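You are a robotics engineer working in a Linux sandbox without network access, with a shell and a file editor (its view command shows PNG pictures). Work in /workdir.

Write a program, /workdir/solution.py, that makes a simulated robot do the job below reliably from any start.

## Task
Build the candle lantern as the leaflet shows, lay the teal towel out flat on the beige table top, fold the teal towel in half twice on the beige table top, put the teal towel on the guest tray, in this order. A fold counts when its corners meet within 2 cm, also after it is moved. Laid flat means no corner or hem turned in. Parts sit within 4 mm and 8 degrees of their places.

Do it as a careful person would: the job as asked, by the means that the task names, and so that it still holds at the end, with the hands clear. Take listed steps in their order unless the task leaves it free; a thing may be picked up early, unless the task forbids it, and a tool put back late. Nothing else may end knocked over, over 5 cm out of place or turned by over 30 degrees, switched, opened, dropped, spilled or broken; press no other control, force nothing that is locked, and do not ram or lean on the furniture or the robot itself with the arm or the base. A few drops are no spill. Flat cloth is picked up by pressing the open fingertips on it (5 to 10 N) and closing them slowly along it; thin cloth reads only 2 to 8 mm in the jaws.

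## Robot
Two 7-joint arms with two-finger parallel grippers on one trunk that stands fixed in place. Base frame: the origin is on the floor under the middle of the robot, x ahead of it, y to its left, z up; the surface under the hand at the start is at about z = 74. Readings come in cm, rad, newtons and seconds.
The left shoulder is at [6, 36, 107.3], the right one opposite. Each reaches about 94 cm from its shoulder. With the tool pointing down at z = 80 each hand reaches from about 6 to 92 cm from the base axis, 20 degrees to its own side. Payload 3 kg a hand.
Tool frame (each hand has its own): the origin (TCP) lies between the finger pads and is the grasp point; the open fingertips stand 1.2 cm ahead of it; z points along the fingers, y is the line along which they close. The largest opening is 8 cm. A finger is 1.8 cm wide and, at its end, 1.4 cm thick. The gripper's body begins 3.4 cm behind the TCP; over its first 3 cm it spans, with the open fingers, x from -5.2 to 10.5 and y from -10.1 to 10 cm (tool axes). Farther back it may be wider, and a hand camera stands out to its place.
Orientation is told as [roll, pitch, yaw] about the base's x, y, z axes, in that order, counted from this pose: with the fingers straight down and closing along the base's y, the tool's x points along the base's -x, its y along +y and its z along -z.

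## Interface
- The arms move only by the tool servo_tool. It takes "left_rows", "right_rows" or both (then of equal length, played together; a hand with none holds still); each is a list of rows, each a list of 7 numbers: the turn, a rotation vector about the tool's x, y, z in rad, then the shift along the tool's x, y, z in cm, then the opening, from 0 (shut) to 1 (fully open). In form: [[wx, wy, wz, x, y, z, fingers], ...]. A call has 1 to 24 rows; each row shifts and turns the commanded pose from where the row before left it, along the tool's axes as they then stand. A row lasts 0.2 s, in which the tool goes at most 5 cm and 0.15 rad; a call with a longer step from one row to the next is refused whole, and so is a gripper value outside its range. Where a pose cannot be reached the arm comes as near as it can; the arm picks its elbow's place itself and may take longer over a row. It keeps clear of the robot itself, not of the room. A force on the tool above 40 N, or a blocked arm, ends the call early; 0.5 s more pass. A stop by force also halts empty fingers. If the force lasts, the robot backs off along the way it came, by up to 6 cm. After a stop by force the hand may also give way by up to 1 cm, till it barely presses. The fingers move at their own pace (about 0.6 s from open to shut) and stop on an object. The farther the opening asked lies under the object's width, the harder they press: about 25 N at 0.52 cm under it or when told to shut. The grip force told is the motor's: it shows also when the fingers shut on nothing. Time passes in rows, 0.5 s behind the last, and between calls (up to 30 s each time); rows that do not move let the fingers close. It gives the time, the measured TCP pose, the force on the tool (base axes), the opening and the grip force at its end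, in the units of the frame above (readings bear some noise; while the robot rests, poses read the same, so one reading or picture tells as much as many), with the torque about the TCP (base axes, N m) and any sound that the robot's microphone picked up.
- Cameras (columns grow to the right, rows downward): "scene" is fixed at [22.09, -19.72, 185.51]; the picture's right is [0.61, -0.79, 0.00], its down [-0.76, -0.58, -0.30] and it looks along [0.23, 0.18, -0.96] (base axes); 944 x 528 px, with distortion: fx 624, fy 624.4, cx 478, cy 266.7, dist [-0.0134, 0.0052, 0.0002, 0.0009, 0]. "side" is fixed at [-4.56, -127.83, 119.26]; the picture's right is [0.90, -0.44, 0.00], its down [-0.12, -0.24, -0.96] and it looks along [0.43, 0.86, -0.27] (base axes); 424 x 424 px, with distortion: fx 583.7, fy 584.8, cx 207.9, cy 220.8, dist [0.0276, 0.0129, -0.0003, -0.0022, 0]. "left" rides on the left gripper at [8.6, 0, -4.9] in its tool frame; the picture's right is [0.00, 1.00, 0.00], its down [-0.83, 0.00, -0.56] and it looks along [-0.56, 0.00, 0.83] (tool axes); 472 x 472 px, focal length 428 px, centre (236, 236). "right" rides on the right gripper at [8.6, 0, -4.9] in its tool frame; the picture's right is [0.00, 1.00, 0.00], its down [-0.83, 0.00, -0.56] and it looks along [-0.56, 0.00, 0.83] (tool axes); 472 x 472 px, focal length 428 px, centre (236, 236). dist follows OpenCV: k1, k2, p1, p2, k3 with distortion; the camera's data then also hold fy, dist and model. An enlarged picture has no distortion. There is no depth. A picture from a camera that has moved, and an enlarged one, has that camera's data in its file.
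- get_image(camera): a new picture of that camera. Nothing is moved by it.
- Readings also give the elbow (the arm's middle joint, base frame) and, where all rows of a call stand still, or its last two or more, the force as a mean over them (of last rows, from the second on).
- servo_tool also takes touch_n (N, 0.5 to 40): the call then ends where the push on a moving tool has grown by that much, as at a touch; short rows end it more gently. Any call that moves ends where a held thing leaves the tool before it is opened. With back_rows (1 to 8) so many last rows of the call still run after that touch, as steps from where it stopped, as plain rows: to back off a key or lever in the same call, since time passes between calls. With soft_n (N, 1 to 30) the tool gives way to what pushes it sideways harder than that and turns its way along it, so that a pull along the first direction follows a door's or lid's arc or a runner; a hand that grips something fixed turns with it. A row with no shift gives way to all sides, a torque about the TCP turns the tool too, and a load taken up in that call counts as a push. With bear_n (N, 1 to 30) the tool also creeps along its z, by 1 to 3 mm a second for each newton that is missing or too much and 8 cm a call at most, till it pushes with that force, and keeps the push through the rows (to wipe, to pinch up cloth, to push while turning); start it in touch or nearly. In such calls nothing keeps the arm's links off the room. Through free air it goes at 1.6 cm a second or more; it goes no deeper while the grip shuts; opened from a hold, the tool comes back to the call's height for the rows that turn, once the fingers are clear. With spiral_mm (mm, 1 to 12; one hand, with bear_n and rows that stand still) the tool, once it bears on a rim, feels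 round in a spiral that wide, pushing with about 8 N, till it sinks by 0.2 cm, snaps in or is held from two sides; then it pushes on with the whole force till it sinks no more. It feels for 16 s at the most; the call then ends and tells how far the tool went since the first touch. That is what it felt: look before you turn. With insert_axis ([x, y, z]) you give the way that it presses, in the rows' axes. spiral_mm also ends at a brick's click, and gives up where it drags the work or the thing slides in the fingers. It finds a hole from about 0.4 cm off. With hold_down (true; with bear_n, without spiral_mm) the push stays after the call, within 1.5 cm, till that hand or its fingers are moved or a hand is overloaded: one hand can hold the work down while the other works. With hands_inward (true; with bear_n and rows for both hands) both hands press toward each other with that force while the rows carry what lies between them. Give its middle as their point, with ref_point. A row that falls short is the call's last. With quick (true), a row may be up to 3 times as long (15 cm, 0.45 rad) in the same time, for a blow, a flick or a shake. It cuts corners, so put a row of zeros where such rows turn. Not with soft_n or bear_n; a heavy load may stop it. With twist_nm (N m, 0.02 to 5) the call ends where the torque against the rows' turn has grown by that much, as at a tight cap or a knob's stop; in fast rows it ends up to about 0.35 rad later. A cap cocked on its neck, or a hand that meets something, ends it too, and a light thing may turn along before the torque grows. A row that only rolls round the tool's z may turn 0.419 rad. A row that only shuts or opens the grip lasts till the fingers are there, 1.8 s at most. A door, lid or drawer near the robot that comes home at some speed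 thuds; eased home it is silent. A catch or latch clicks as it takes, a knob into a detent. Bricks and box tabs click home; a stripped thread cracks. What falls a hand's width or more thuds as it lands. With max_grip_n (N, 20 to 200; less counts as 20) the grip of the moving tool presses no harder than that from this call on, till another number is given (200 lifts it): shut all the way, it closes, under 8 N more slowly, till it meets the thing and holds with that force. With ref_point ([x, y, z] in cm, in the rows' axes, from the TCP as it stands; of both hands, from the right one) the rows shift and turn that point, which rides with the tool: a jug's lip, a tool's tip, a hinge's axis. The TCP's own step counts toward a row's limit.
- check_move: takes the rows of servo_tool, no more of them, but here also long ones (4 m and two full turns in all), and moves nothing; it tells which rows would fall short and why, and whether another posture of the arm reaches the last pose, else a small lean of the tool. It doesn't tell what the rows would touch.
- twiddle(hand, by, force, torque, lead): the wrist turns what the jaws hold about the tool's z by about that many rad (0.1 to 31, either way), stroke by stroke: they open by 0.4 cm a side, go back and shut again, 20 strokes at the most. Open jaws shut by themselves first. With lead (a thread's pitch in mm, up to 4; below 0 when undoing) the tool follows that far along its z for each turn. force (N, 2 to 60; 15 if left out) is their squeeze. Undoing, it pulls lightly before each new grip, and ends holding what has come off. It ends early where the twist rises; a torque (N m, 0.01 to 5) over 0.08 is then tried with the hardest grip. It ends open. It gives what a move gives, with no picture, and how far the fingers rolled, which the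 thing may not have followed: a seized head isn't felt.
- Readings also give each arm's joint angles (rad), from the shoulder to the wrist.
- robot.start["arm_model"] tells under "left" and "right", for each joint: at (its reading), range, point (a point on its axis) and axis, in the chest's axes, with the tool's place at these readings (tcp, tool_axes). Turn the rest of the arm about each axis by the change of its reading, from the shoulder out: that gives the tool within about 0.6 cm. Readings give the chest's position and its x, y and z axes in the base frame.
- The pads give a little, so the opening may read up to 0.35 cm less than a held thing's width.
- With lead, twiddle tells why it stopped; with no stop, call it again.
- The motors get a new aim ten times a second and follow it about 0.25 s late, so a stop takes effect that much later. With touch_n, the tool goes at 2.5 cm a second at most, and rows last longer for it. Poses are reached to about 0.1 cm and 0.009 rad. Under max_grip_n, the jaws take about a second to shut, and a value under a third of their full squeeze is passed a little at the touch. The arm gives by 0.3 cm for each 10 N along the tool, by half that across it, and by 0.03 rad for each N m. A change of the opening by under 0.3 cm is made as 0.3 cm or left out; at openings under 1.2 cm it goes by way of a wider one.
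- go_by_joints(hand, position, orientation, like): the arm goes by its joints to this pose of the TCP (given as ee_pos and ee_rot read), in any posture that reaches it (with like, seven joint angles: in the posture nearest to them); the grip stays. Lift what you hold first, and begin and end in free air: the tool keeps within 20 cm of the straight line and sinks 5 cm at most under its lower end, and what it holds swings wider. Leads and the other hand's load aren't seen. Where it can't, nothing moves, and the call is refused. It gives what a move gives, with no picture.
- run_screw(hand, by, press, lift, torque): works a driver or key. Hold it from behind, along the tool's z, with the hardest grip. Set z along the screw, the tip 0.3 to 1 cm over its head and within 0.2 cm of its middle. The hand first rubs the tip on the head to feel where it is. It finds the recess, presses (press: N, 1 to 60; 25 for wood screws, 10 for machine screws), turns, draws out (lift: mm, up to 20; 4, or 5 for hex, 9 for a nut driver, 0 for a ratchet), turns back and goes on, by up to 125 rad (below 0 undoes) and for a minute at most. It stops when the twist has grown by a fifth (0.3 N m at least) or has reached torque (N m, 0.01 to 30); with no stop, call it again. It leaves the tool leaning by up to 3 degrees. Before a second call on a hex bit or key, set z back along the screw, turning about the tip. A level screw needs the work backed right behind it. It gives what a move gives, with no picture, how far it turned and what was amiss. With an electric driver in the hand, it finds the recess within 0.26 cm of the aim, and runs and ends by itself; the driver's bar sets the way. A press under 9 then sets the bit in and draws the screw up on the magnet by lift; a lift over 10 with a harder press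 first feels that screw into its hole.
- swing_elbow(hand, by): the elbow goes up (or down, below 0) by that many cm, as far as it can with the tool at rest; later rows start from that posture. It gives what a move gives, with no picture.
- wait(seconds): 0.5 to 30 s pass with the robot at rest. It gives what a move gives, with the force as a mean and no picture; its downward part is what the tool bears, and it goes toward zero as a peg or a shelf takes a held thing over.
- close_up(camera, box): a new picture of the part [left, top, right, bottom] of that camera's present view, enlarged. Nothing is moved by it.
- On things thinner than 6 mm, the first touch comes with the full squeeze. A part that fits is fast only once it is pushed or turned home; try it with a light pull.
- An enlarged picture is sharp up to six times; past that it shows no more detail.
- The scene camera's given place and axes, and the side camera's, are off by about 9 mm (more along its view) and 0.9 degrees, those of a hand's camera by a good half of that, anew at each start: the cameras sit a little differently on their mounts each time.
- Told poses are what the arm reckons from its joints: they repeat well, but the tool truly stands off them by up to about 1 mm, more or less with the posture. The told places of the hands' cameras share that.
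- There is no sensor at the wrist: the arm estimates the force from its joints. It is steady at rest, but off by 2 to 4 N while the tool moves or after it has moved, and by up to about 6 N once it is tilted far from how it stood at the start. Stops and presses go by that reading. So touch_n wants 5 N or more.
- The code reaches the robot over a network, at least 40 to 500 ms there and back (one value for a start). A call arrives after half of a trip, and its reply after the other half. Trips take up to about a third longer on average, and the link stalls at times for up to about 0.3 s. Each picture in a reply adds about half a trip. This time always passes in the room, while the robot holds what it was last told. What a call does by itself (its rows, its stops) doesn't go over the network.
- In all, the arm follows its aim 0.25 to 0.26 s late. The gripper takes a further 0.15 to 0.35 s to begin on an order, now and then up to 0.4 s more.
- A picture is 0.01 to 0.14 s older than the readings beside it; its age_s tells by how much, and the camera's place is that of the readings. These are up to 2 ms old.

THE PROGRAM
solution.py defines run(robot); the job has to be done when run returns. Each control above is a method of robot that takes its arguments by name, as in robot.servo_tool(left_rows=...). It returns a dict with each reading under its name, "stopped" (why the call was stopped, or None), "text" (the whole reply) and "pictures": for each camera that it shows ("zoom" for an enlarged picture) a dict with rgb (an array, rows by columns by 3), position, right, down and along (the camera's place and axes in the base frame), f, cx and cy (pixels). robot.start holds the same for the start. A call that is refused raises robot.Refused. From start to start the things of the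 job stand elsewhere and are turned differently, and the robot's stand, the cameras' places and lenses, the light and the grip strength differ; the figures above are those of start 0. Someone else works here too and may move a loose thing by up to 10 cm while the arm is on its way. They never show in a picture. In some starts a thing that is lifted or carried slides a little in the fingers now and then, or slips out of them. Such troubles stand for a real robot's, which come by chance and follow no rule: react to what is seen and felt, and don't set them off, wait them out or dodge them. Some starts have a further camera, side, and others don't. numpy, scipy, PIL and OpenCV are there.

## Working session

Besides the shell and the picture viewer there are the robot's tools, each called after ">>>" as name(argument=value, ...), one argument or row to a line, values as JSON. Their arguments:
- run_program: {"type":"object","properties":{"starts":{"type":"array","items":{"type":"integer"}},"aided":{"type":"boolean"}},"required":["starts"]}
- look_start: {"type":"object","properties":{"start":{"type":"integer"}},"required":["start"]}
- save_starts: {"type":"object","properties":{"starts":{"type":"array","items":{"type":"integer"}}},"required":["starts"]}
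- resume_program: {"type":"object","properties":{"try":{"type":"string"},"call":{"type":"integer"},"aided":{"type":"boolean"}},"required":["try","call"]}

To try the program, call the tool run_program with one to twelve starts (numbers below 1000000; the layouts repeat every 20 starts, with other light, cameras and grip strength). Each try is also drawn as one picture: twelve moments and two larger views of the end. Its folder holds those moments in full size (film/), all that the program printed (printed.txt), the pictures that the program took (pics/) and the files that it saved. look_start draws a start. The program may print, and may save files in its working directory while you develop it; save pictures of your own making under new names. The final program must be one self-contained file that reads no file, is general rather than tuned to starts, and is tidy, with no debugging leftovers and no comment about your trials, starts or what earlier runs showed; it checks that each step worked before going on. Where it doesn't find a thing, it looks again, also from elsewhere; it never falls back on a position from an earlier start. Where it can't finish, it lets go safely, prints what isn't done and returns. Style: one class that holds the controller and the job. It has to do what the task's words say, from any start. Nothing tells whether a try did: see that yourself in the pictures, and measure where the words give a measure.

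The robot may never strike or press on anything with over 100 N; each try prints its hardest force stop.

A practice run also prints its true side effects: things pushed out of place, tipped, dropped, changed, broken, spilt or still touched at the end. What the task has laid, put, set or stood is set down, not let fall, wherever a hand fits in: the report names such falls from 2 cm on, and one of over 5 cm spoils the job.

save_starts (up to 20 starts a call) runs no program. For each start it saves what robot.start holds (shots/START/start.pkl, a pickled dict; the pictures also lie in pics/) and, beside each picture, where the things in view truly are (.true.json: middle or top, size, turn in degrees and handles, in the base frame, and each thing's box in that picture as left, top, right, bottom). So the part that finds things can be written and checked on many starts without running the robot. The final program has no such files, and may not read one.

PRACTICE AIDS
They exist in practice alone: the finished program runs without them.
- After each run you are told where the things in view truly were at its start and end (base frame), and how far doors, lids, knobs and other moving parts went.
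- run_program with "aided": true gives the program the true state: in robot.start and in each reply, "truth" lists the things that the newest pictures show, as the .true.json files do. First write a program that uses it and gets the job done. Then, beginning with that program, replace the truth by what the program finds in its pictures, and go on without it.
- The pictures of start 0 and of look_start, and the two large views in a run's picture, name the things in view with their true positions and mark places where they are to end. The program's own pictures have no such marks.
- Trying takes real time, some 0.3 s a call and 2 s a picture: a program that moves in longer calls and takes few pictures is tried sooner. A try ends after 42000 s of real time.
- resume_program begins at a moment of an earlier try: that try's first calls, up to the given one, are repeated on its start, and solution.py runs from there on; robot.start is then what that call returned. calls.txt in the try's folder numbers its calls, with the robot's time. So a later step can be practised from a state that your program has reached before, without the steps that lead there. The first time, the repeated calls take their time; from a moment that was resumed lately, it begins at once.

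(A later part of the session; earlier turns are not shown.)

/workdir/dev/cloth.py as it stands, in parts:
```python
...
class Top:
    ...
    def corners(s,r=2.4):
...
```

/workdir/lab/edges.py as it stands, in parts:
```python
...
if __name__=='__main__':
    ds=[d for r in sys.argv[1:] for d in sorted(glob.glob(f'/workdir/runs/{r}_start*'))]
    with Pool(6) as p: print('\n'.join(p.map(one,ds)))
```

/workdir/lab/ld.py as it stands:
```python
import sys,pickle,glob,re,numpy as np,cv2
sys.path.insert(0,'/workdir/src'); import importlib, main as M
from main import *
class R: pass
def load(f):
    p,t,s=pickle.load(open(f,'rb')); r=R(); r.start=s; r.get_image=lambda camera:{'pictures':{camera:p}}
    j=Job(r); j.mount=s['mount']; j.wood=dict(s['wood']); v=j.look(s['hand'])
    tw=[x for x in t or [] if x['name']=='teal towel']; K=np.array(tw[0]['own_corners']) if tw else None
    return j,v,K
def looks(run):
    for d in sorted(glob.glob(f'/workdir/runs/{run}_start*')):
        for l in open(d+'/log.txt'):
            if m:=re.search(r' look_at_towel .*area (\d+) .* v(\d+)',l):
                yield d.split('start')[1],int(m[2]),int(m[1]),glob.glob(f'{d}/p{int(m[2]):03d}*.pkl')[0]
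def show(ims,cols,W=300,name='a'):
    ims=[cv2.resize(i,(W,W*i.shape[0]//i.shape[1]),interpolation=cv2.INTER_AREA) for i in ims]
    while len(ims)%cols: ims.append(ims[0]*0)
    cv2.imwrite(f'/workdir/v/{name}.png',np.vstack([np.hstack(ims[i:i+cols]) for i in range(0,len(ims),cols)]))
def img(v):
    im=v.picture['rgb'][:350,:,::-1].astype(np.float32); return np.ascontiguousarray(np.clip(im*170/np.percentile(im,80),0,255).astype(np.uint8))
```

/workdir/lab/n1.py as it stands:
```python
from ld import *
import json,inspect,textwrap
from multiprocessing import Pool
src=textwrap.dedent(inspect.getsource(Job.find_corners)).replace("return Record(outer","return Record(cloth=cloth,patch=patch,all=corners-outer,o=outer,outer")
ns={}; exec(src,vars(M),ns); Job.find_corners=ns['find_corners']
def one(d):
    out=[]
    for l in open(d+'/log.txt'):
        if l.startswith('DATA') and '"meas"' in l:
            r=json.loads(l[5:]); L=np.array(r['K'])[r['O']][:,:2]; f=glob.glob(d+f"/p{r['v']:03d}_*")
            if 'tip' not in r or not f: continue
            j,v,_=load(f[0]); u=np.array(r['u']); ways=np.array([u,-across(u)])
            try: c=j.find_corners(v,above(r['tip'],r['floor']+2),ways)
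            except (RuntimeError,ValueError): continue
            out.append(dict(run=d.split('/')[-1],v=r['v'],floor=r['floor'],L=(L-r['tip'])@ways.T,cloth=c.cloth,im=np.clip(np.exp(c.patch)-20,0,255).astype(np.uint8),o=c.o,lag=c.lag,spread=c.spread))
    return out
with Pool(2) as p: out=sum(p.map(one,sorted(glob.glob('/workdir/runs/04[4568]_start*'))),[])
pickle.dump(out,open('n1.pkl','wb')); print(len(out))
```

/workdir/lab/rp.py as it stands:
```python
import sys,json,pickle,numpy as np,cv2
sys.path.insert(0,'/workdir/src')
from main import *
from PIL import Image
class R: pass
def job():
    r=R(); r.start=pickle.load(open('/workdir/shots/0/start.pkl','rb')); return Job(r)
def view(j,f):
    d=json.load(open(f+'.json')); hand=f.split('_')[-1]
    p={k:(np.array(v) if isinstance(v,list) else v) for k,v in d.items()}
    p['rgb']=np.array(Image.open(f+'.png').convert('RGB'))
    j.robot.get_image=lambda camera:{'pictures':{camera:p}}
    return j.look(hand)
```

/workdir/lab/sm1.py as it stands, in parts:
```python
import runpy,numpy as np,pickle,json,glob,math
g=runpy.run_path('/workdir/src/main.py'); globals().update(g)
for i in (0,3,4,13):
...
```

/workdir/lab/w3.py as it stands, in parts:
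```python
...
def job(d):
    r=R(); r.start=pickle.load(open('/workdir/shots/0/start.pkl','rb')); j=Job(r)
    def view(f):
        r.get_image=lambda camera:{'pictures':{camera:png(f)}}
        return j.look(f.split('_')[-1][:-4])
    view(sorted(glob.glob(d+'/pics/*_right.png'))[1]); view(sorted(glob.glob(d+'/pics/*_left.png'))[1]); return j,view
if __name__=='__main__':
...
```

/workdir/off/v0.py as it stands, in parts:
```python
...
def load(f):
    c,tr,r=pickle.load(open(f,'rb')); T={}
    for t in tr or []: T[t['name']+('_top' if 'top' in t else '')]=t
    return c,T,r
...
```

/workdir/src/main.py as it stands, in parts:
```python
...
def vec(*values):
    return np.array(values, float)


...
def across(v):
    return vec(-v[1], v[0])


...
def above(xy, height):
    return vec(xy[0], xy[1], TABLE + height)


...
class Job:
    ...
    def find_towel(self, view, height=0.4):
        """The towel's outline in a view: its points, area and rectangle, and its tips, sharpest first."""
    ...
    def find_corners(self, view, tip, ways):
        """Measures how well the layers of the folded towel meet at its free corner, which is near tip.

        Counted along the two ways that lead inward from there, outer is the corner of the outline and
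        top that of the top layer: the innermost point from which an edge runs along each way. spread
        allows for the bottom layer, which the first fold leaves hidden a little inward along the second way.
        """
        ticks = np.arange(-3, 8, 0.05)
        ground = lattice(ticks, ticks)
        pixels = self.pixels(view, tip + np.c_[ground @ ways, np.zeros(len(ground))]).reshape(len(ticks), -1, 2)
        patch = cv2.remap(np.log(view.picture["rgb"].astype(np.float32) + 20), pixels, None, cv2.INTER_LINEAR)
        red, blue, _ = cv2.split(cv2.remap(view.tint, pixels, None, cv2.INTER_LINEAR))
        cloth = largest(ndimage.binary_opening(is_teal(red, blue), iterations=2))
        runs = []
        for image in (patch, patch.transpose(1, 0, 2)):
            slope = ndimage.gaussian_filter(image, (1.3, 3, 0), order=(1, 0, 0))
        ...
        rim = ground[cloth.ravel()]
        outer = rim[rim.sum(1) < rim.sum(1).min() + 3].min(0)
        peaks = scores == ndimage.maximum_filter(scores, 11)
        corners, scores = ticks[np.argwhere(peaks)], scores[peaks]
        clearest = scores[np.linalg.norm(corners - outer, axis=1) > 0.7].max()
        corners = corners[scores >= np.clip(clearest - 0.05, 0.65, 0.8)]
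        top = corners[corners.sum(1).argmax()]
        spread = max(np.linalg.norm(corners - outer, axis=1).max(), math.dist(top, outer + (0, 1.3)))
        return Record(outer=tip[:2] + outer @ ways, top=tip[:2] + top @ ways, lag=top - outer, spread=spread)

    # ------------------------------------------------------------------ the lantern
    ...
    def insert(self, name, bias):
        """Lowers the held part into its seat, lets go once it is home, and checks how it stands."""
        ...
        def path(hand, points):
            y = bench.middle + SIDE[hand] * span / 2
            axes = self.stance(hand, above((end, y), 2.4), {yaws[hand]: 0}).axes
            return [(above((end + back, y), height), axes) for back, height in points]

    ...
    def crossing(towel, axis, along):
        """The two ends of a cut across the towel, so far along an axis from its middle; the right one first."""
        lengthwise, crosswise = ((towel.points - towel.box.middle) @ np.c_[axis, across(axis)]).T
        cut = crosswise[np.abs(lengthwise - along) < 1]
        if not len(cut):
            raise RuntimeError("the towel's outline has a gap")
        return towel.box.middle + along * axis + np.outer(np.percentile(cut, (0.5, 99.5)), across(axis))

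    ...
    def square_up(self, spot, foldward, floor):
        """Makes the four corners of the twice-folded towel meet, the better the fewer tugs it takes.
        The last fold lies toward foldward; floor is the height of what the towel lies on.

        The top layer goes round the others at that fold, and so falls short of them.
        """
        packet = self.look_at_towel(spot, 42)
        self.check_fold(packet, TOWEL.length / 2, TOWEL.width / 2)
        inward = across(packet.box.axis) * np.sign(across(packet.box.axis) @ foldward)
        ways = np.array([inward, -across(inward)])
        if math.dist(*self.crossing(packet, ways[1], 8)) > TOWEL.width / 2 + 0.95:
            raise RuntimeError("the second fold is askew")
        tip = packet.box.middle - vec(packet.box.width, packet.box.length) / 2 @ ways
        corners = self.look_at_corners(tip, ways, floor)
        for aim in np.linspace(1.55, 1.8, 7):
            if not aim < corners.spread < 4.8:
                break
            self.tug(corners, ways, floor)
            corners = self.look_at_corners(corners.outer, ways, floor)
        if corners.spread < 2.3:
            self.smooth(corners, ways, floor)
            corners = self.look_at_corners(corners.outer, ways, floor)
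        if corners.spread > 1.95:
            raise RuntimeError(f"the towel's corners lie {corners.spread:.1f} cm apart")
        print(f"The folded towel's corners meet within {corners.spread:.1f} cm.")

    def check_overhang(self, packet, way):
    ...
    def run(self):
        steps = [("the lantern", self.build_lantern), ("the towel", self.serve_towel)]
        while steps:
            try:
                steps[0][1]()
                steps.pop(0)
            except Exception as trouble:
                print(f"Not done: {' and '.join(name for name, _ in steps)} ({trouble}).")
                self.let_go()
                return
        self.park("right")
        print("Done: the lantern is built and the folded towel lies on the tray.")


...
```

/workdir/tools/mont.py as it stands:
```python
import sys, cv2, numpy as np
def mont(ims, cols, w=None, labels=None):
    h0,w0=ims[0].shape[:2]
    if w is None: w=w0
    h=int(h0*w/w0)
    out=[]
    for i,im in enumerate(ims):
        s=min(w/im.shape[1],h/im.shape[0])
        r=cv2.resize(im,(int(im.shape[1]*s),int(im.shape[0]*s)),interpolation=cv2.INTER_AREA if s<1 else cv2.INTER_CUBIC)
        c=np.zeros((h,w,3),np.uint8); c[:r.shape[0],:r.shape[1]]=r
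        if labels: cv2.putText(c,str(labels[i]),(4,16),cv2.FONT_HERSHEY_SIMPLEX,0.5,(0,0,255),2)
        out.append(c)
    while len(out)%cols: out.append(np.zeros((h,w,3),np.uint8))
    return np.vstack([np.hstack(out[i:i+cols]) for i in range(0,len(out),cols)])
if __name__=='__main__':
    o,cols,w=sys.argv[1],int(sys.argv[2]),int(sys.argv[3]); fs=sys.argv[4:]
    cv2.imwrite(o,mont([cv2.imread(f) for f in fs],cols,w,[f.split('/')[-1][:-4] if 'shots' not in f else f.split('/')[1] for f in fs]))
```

```bash
cd /workdir/lab; cat > n3.py <<'E'
import pickle,numpy as np,itertools,math,sys
from scipy import ndimage
R=pickle.load(open('n1.pkl','rb'))
ticks = np.arange(-3, 8, 0.05)
def step(cloth,outer,thr=0.22):
    first=int((outer[0]+3)/0.05)+5
    side=ticks[cloth.argmax(1)][first:first+80]
    jumps=side[:-8]-side[8:]
    k=jumps.argmax()
    if jumps[k]<thr: return 0,jumps[k],0
    at=k+np.argmax(side[k:k+9]<side[k]-jumps[k]/2)
    return math.hypot((at+5)*0.05,side[0]-side[k+8]),jumps[k],(at+5)*.05
if __name__=='__main__':
  n=0
  for r in R:
    L=r['L']; d23=math.dist(L[1],L[2]); d13=math.dist(L[0],L[2]); s,j,a=step(r['cloth'],r['o'])
    top=abs(a-r['lag'][0])<0.4 and r['lag'][1]<0.4
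    n+=s>0 and not top
    if (s>1.5 and not top) or (d23>1.8 and r['spread']<2): print(r['run'],r['v'],r['floor'],'spread %.1f d23 %.2f d13 %.2f | step %.2f jump %.2f'%(r['spread'],d23,d13,s,j),'TOP' if top else '',(L-r['o']).round(1).tolist())
  print(n)
E
python3 n3.py
```

```text
044_start120 185 0 spread 2.5 d23 2.61 d13 0.41 | step 2.59 jump 2.00  [[1.5, 0.5], [0.0, 2.3], [1.4, 0.1], [2.5, 0.8]]
044_start120 186 0 spread 1.9 d23 2.73 d13 0.54 | step 2.60 jump 2.10  [[1.5, 0.6], [-0.0, 2.5], [1.3, 0.1], [1.8, 1.4]]
044_start128 62 0 spread 1.8 d23 0.50 d13 0.60 | step 1.86 jump 0.55  [[0.6, 1.4], [0.4, 1.1], [0.0, 1.4], [1.7, 0.6]]
044_start128 67 0.6 spread 2.1 d23 0.14 d13 0.10 | step 1.98 jump 0.60  [[0.2, 1.1], [0.3, 1.2], [0.2, 1.2], [2.0, 0.6]]
044_start138 60 0.6 spread 1.9 d23 0.92 d13 1.68 | step 1.69 jump 0.30  [[1.5, -0.2], [0.7, 0.4], [-0.1, 0.2], [1.8, 0.3]]
044_start138 61 0.6 spread 1.5 d23 0.90 d13 1.62 | step 1.60 jump 0.25  [[1.3, -0.3], [0.6, 0.3], [-0.3, 0.2], [1.1, 0.6]]
044_start138 62 0.6 spread 1.7 d23 0.90 d13 1.62 | step 1.65 jump 0.30  [[1.3, -0.3], [0.7, 0.3], [-0.2, 0.2], [1.3, 0.2]]
045_start141 63 0 spread 3.3 d23 1.92 d13 0.10 | step 1.82 jump 0.80  [[0.0, 1.2], [1.6, 0.2], [-0.1, 1.2], [3.1, 0.1]]
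045_start141 64 0 spread 2.7 d23 1.62 d13 0.20 | step 1.61 jump 0.70  [[-0.1, 0.9], [1.4, 0.0], [-0.1, 0.7], [2.5, 0.2]]
045_start141 65 0 spread 2.5 d23 1.71 d13 0.22 | step 1.70 jump 0.70  [[-0.0, 1.1], [1.4, 0.2], [-0.2, 0.9], [2.3, 0.2]]
045_start141 70 0.6 spread 2.6 d23 2.15 d13 0.60 | step 2.13 jump 0.75  [[0.5, 1.6], [1.9, 0.7], [-0.1, 1.5], [2.5, 0.2]]
045_start148 83 0.6 spread 1.9 d23 0.71 d13 1.49 | step 2.80 jump 0.25  [[0.8, 1.1], [0.6, 0.1], [-0.0, -0.1], [1.9, 0.1]]
045_start154 102 0.6 spread 2.7 d23 2.02 d13 1.63 | step 3.87 jump 0.25  [[-0.1, 0.6], [-0.4, -0.0], [1.6, 0.5], [2.3, -0.0]]
045_start154 103 0.6 spread 3.3 d23 1.71 d13 1.61 | step 3.93 jump 0.25  [[-0.1, 0.9], [-0.3, 0.2], [1.4, 0.2], [2.9, 0.1]]
045_start156 71 0 spread 1.7 d23 2.01 d13 1.66 | step 0.00 jump 0.10  [[1.5, 1.0], [2.1, 0.3], [0.1, 0.0], [1.7, 0.1]]
045_start156 97 0 spread 2.3 d23 1.43 d13 1.20 | step 1.68 jump 0.50  [[1.6, 0.7], [1.7, 0.1], [0.4, 0.7], [1.9, 1.4]]
045_start156 98 0 spread 1.5 d23 1.52 d13 1.30 | step 1.62 jump 0.45  [[1.6, 0.6], [1.7, -0.1], [0.3, 0.5], [1.4, 0.9]]
045_start156 102 0.6 spread 1.8 d23 1.92 d13 1.53 | step 1.98 jump 0.60  [[1.5, 0.3], [1.8, -0.2], [0.0, 0.5], [1.5, 0.5]]
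045_start156 103 0.6 spread 1.4 d23 1.92 d13 1.53 | step 1.30 jump 0.55 TOP [[1.4, 0.4], [1.7, -0.2], [-0.1, 0.6], [1.1, 0.1]]
045_start156 104 0.6 spread 1.8 d23 1.97 d13 1.55 | step 1.33 jump 0.40 TOP [[1.5, 0.4], [1.7, -0.1], [-0.0, 0.7], [1.1, 0.3]]
046_start169 62 0 spread 1.9 d23 2.92 d13 3.45 | step 0.00 jump 0.05  [[3.2, 1.4], [2.9, 0.8], [0.0, 0.0], [1.5, 1.1]]
046_start169 63 0 spread 1.4 d23 2.88 d13 3.45 | step 0.00 jump 0.05  [[3.1, 1.3], [2.7, 0.7], [-0.1, -0.0], [1.0, 0.8]]
046_start169 67 0.6 spread 1.9 d23 3.45 d13 2.66 | step 0.00 jump 0.10  [[2.5, 1.4], [3.6, 0.9], [0.3, -0.1], [1.8, 0.6]]
046_start169 68 0.6 spread 1.2 d23 3.42 d13 2.61 | step 0.00 jump 0.00  [[2.3, 1.3], [3.4, 0.8], [0.1, -0.1], [0.7, 0.4]]
048_start303 62 0 spread 1.8 d23 1.26 d13 2.92 | step 1.74 jump 0.30  [[2.1, 3.1], [0.6, 1.6], [-0.6, 2.0], [-0.1, 1.8]]
048_start304 62 0.6 spread 1.0 d23 1.96 d13 2.02 | step 0.00 jump 0.15  [[1.8, 1.7], [1.8, 1.5], [-0.1, 0.9], [0.9, 1.1]]
048_start304 123 0.6 spread 0.9 d23 1.61 d13 1.40 | step 1.54 jump 0.35  [[1.3, 0.9], [1.3, 0.2], [-0.1, 0.9], [0.0, 1.2]]
048_start304 124 0.6 spread 0.9 d23 3.75 d13 3.92 | step 0.00 jump 0.10  [[3.5, 1.7], [3.5, 1.0], [-0.1, 0.3], [0.6, 0.7]]
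048_start305 53 0 spread 1.4 d23 2.28 d13 2.63 | step 0.00 jump 0.05  [[1.9, 1.5], [2.0, 0.4], [-0.2, -0.0], [1.2, 1.1]]
048_start305 54 0 spread 1.3 d23 2.28 d13 2.56 | step 0.00 jump 0.05  [[1.9, 1.6], [2.1, 0.4], [-0.1, 0.0], [1.0, 0.9]]
048_start311 55 0 spread 2.9 d23 0.81 d13 0.92 | step 3.75 jump 0.30  [[0.4, 1.3], [0.7, 0.7], [-0.2, 0.6], [2.9, 0.7]]
048_start320 58 0 spread 2.2 d23 2.02 d13 1.71 | step 2.09 jump 0.35  [[2.0, 0.9], [2.2, 0.0], [0.3, 0.7], [2.3, 1.1]]
048_start320 59 0 spread 2.1 d23 2.04 d13 1.87 | step 2.14 jump 0.30  [[2.1, 0.8], [2.3, -0.1], [0.3, 0.3], [2.2, 0.9]]
048_start320 60 0 spread 1.7 d23 2.02 d13 1.81 | step 2.15 jump 0.45  [[2.1, 0.9], [2.2, -0.0], [0.3, 0.7], [2.1, 1.0]]
048_start320 64 0.6 spread 2.5 d23 1.51 d13 1.57 | step 1.65 jump 0.25  [[1.6, 0.7], [1.6, -0.2], [0.1, 0.2], [2.8, 0.3]]
048_start320 65 0.6 spread 1.8 d23 1.63 d13 1.62 | step 1.61 jump 0.25  [[1.5, 1.0], [1.5, 0.1], [-0.0, 0.6], [1.8, 0.8]]
048_start320 66 0.6 spread 1.8 d23 1.63 d13 1.66 | step 1.60 jump 0.25  [[1.5, 1.0], [1.5, -0.0], [-0.0, 0.5], [1.7, 0.8]]
048_start329 58 0 spread 2.4 d23 0.71 d13 0.98 | step 2.85 jump 0.25  [[0.3, 1.8], [0.6, 1.0], [-0.1, 0.9], [2.3, 0.7]]
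048_start329 137 0 spread 2.2 d23 1.71 d13 3.76 | step 1.63 jump 0.25  [[3.2, 2.6], [1.6, 0.1], [-0.0, 0.6], [2.0, 1.0]]
048_start329 138 0 spread 2.1 d23 1.61 d13 1.92 | step 1.54 jump 0.35  [[1.8, 0.9], [1.3, 0.4], [-0.1, 1.1], [1.5, 1.4]]
048_start329 139 0 spread 1.8 d23 1.66 d13 2.01 | step 1.57 jump 0.35  [[1.9, 0.9], [1.4, 0.4], [-0.1, 1.0], [1.5, 1.3]]
048_start329 140 0 spread 1.9 d23 1.26 d13 1.06 | step 2.50 jump 1.25  [[1.9, 0.9], [1.5, 0.4], [1.1, 1.6], [1.0, 1.7]]
048_start329 141 0 spread 1.6 d23 1.77 d13 2.65 | step 1.81 jump 0.60  [[3.2, 1.7], [2.0, 0.9], [0.6, 2.1], [-0.2, 1.9]]
048_start329 146 0.6 spread 1.1 d23 1.87 d13 2.00 | step 1.95 jump 0.45  [[2.3, 0.6], [2.1, -0.0], [0.3, 0.5], [1.2, 0.8]]
048_start332 70 0.6 spread 1.7 d23 1.43 d13 1.77 | step 1.55 jump 0.45  [[1.8, 0.7], [1.4, 0.6], [0.1, 1.2], [1.6, 0.6]]
048_start332 71 0.6 spread 1.6 d23 1.48 d13 1.71 | step 1.61 jump 0.55  [[1.8, 1.2], [1.4, 0.7], [0.1, 1.4], [1.5, 0.9]]
048_start332 118 0 spread 1.9 d23 1.84 d13 1.80 | step 1.79 jump 0.50  [[1.4, 2.2], [1.3, 1.4], [-0.4, 2.1], [1.4, 1.8]]
150
```

```bash
cd /workdir; python3 - <<'E'
s=open('src/main.py').read()
old='''        allows for the bottom layer, which the first fold leaves hidden a little inward along the second way.
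        """'''
new='''        allows for the bottom layer, which the first fold leaves hidden a little inward along the second way.
        A corner that juts out at the side makes a step in the outline; step is how far off that lies.
        """'''
assert old in s; s=s.replace(old,new)
old='''        return Record(outer=tip[:2] + outer @ ways, top=tip[:2] + top @ ways, lag=top - outer, spread=spread)
'''
new='''        side = np.c_[ticks, ticks[cloth.argmax(1)]][(ticks > outer[0] + 0.22) & (ticks < outer[0] + 3.3)]
        jumps = side[:-8, 1] - side[8:, 1]
        steps = side[4:-4, 0][jumps > max(0.27, jumps.max() - 0.07)]
        step = math.hypot(steps.mean() - outer[0], side[0, 1] - side[jumps.argmax() + 8, 1]) if len(steps) else 0
        return Record(outer=tip[:2] + outer @ ways, top=tip[:2] + top @ ways, lag=top - outer, spread=spread, step=step)
'''
assert old in s; s=s.replace(old,new)
old='''        if corners.spread > 1.95:
            raise RuntimeError(f"the towel's corners lie {corners.spread:.1f} cm apart")
        print(f"The folded towel's corners meet within {corners.spread:.1f} cm.")
'''
new='''        spread = max(corners.spread, corners.step)
        if spread > 1.95:
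            raise RuntimeError(f"the towel's corners lie {spread:.1f} cm apart")
        print(f"The folded towel's corners meet within {spread:.1f} cm.")
'''
assert old in s; s=s.replace(old,new)
open('src/main.py','w').write(s)
E
cat > lab/n4.py <<'E'
import sys,glob,os; sys.path.insert(0,'/workdir/lab')
from rp import *
for d in [d for r in sys.argv[1:] for d in sorted(glob.glob(f'/workdir/runs/{r}_start*'))]:
    P=open(d+'/printed.txt').read()
    if 'Done: the' not in P: continue
    fs=sorted(glob.glob(d+'/pics/*_right.png'),key=lambda f:int(os.path.basename(f).split('_')[0])); fs=[f[:-4] for f in fs]
    j=job(); view(j,fs[1]); packet=j.find_towel(view(j,fs[-1]))
    inward = across(packet.box.axis) * np.sign(across(packet.box.axis) @ (0,-1))
    ways = np.array([inward, -across(inward)])
    tip = packet.box.middle - vec(packet.box.width, packet.box.length) / 2 @ ways
    v=view(j,fs[-2])
    try:
        c=j.find_corners(v,above(tip,2.6),ways); c=j.find_corners(v,above(c.outer,2.6),ways)
        print(d[-12:],'spread %.2f step %.2f'%(c.spread,c.step),'width %.2f'%(math.dist(*j.crossing(packet,packet.box.axis*np.sign(packet.box.axis[0]),9))-14.75),'<<<' if c.step>1.9 else '')
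    except Exception as e: print(d,repr(e))
E
python3 lab/n4.py 050 056 057 063; cd lab; sed -i 's/spread=c.spread))/spread=c.spread,step=c.step))/' n1.py; python3 n1.py; python3 - <<'E'
import pickle,math,itertools
for r in pickle.load(open('n1.pkl','rb')):
    L=r['L']; D=max(math.dist(a,b) for a in L for b in L)
    if r['spread']<1.95 and r['step']>1.7: print(r['run'],r['v'],'spread %.2f step %.2f D %.2f'%(r['spread'],r['step'],D))
E
```

```text
050_start500 spread 1.11 step 0.00 width -0.09 
050_start502 spread 0.96 step 0.00 width 0.30 
050_start504 spread 1.14 step 0.00 width 0.36 
050_start506 spread 0.84 step 0.00 width 0.36 
050_start508 spread 1.32 step 0.00 width 0.54 
050_start509 spread 1.04 step 0.00 width 0.24 
050_start510 spread 1.25 step 0.00 width -0.08 
050_start512 spread 6.59 step 1.08 width -0.45 
050_start513 spread 1.48 step 0.00 width 0.74 
050_start518 spread 1.09 step 0.00 width -0.17 
050_start519 spread 0.89 step 0.00 width 0.54 
056_start521 spread 0.99 step 0.00 width 0.75 
056_start523 spread 1.50 step 1.57 width 0.91 
056_start525 spread 1.41 step 0.00 width 0.84 
056_start527 spread 1.08 step 0.00 width -0.05 
056_start528 spread 1.38 step 0.00 width 2.45 
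056_start531 spread 1.51 step 0.00 width 0.22 
056_start532 spread 1.10 step 0.00 width 0.44 
056_start534 spread 1.35 step 0.00 width 0.05 
056_start535 spread 1.58 step 0.00 width 1.06 
056_start536 spread 1.34 step 0.00 width 0.31 
056_start537 spread 1.31 step 1.32 width 0.37 
057_start515 spread 1.22 step 1.01 width 0.38 
057_start540 spread 1.03 step 0.76 width 0.05 
057_start542 spread 1.14 step 0.00 width 0.26 
057_start544 spread 1.49 step 0.00 width 0.65 
057_start546 spread 1.42 step 0.00 width 0.19 
057_start548 spread 1.28 step 0.00 width 0.56 
057_start549 spread 1.32 step 0.00 width 0.44 
057_start550 spread 0.82 step 0.00 width 0.46 
057_start553 spread 1.50 step 1.61 width 0.76 
057_start558 spread 1.51 step 0.00 width -0.12 
057_start559 spread 1.30 step 0.00 width 0.25 
063_start561 spread 1.75 step 0.00 width 1.05 
063_start564 spread 1.49 step 0.00 width -0.02 
063_start567 spread 1.12 step 0.00 width -0.01 
063_start568 spread 1.31 step 0.00 width 0.41 
063_start571 spread 1.22 step 0.00 width 0.49 
063_start572 spread 1.48 step 0.00 width 0.35 
063_start574 spread 0.87 step 1.95 width 0.69 <<<
063_start576 spread 1.37 step 0.00 width 0.66 
063_start577 spread 1.38 step 0.00 width 0.68 
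063_start579 spread 1.48 step 1.46 width 0.74 
464
044_start120 186 spread 1.88 step 2.57 D 2.73
044_start128 62 spread 1.81 step 1.81 D 1.88
045_start143 84 spread 1.91 step 1.75 D 2.41
045_start143 88 spread 1.82 step 1.98 D 2.62
045_start156 102 spread 1.76 step 1.91 D 1.92
048_start303 62 spread 1.78 step 1.80 D 2.92
048_start320 60 spread 1.75 step 2.09 D 2.02
048_start329 140 spread 1.88 step 2.45 D 1.36
048_start329 141 spread 1.61 step 1.79 D 3.42
048_start329 146 spread 1.14 step 1.86 D 2.00
048_start332 118 spread 1.90 step 1.74 D 1.84
```

```bash
cd /workdir; python3 - <<'E'
s=open('src/main.py').read()
s=s.replace("spread = max(corners.spread, corners.step)\n","spread = max(corners.spread, corners.step + 0.2)\n")
open('src/main.py','w').write(s)
E
cd runs/063_start565/pics;  python3 /workdir/tools/mont.py /tmp/m.png 7 270 $(for n in 441R 444R 448R 455R 458L 460L 471R 473R 477R 481R 487R 489R 491R 501L 503L 519R 522L 531R 533R 548L 553L 559L 561L 575R 581R 583R 599R 601R 604R 606R 615L 620L 625L 631L 640R 642R 651L 657L 662L 664L 679R 685R; do echo ${n/R/_right.png} | sed 's/L/_left.png/'; done); awk 'NR%60==0' ../calls.txt
```

```text
60 112.3 s servo_tool
120 214.8 s servo_tool
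180 354.6 s servo_tool
240 492.2 s servo_tool
300 627.8 s servo_tool
360 759.9 s servo_tool
420 903.8 s get_image
480 1077.1 s servo_tool
540 1249.0 s get_image
600 1410.7 s get_image
660 1581.9 s servo_tool
720 1764.4 s get_image
780 1935.4 s get_image
840 2093.4 s servo_tool
900 2257.2 s servo_tool
960 2432.4 s servo_tool
```

View /tmp/m.png

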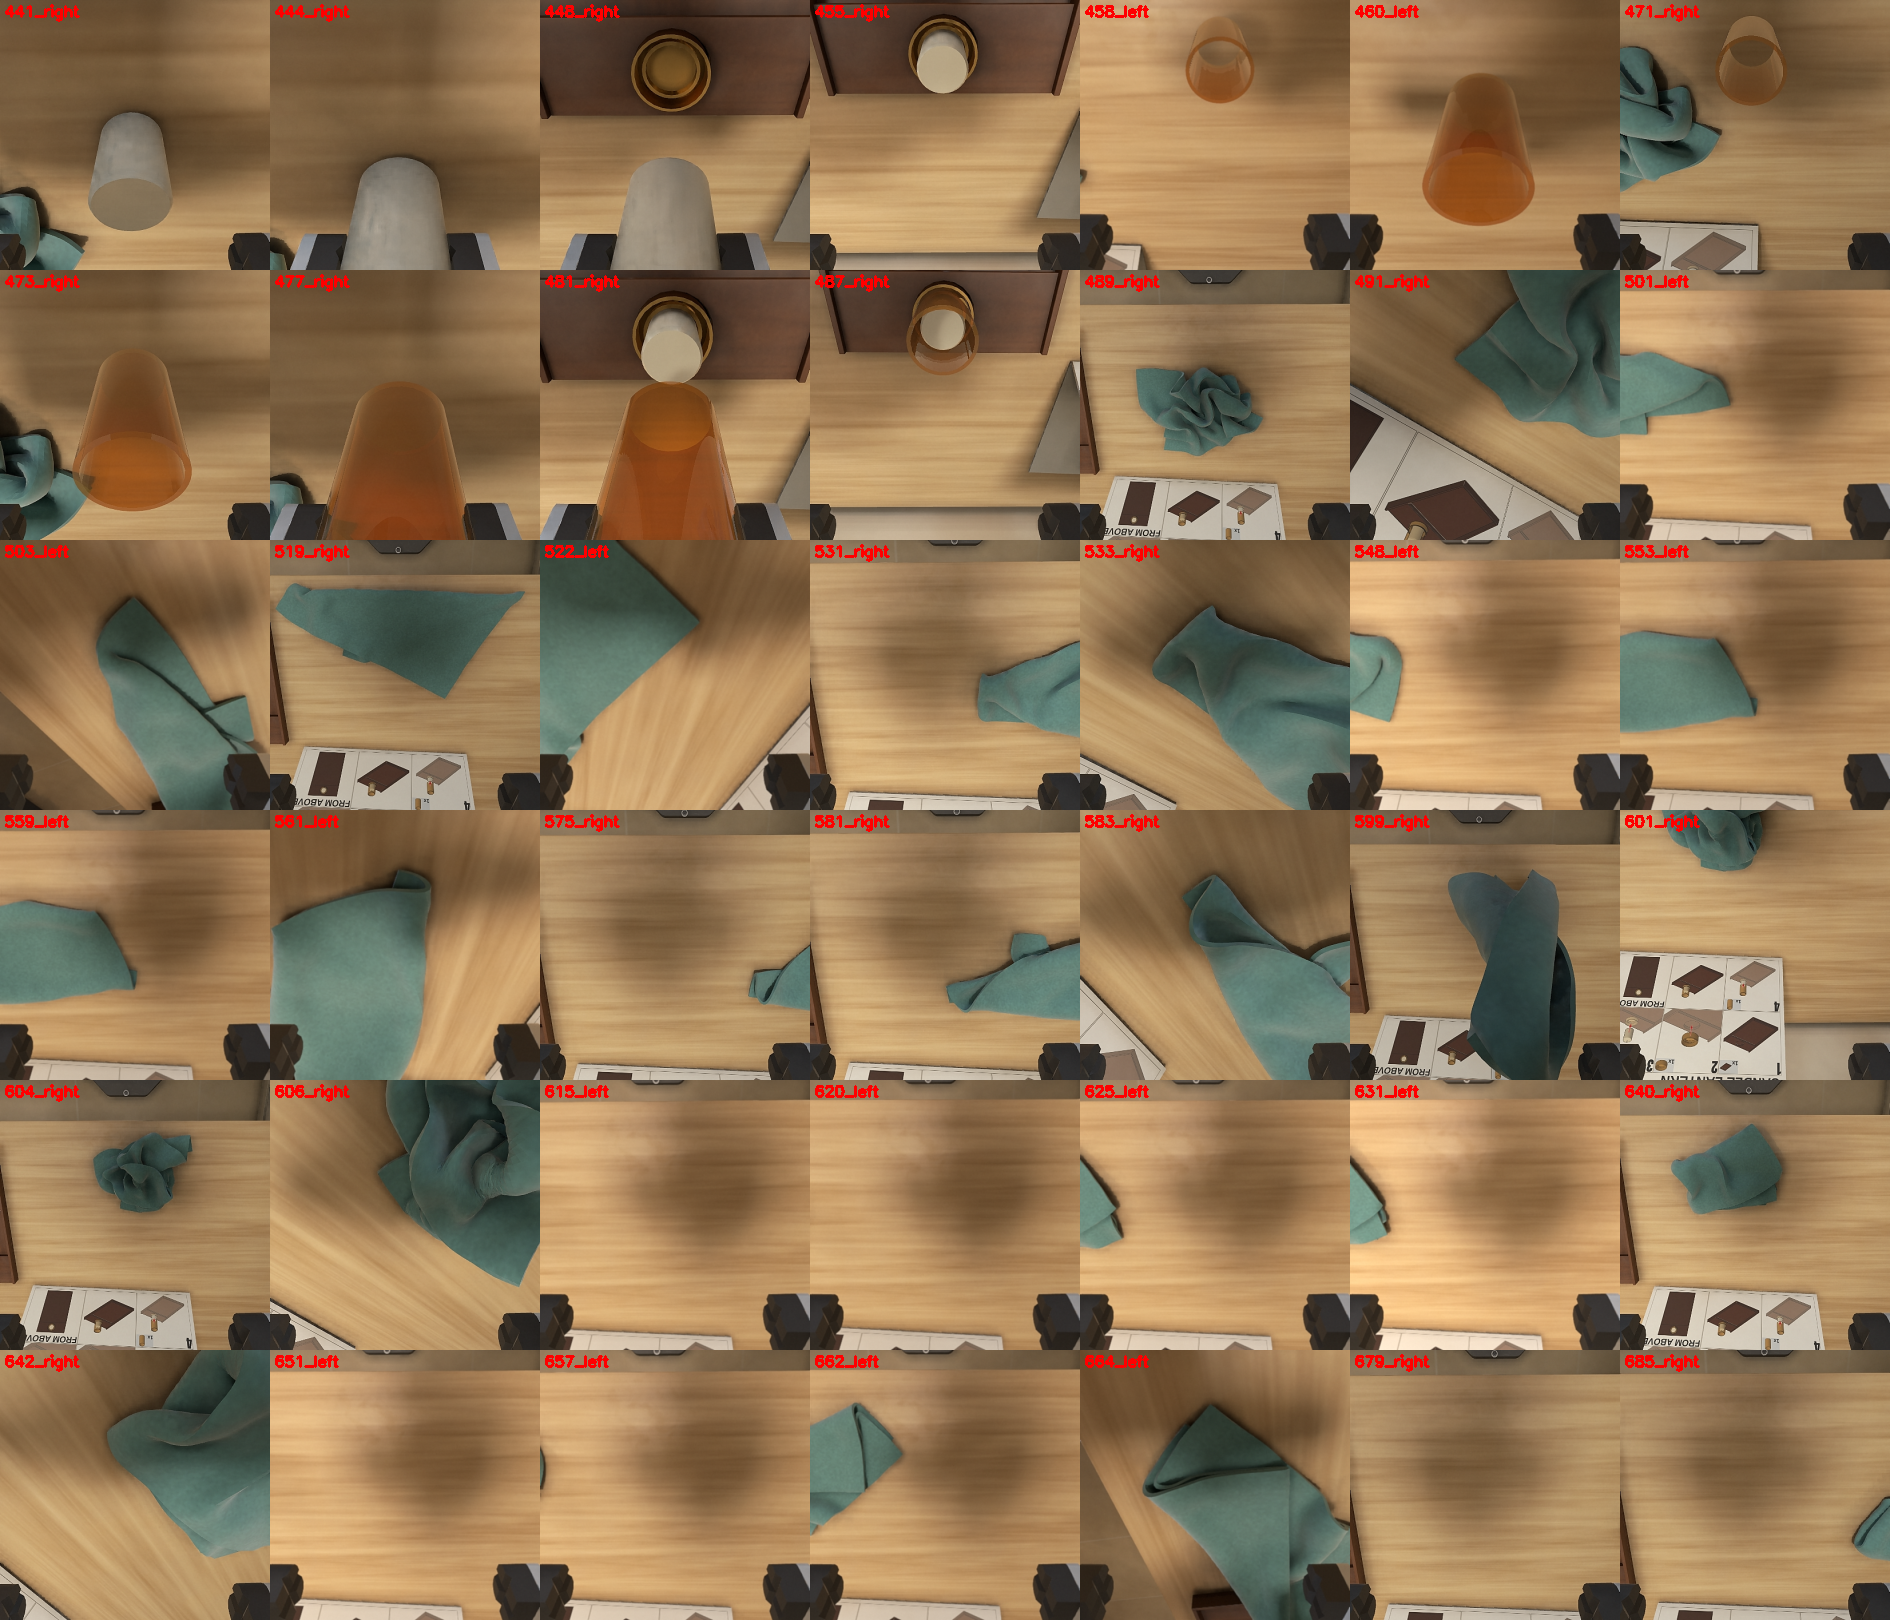

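```bash
cd /workdir/runs/063_start565/pics;  python3 /workdir/tools/mont.py /tmp/m.png 7 270 $(for n in 105L 113L 119L 122L 131R 134L 141L 145L 148L 163L 177L 193R 195R 199R 207R 211R 213R 217R 224L 228L 230L 244L 257L 271L 275L 277L 281L 287L 301L 314L 327L 348R 351L 355L 368L 381L 399L 403L 409L 411L 424L 439R; do echo ${n/R/_right.png} | sed 's/L/_left.png/'; done)
```

```text
(no output)
```

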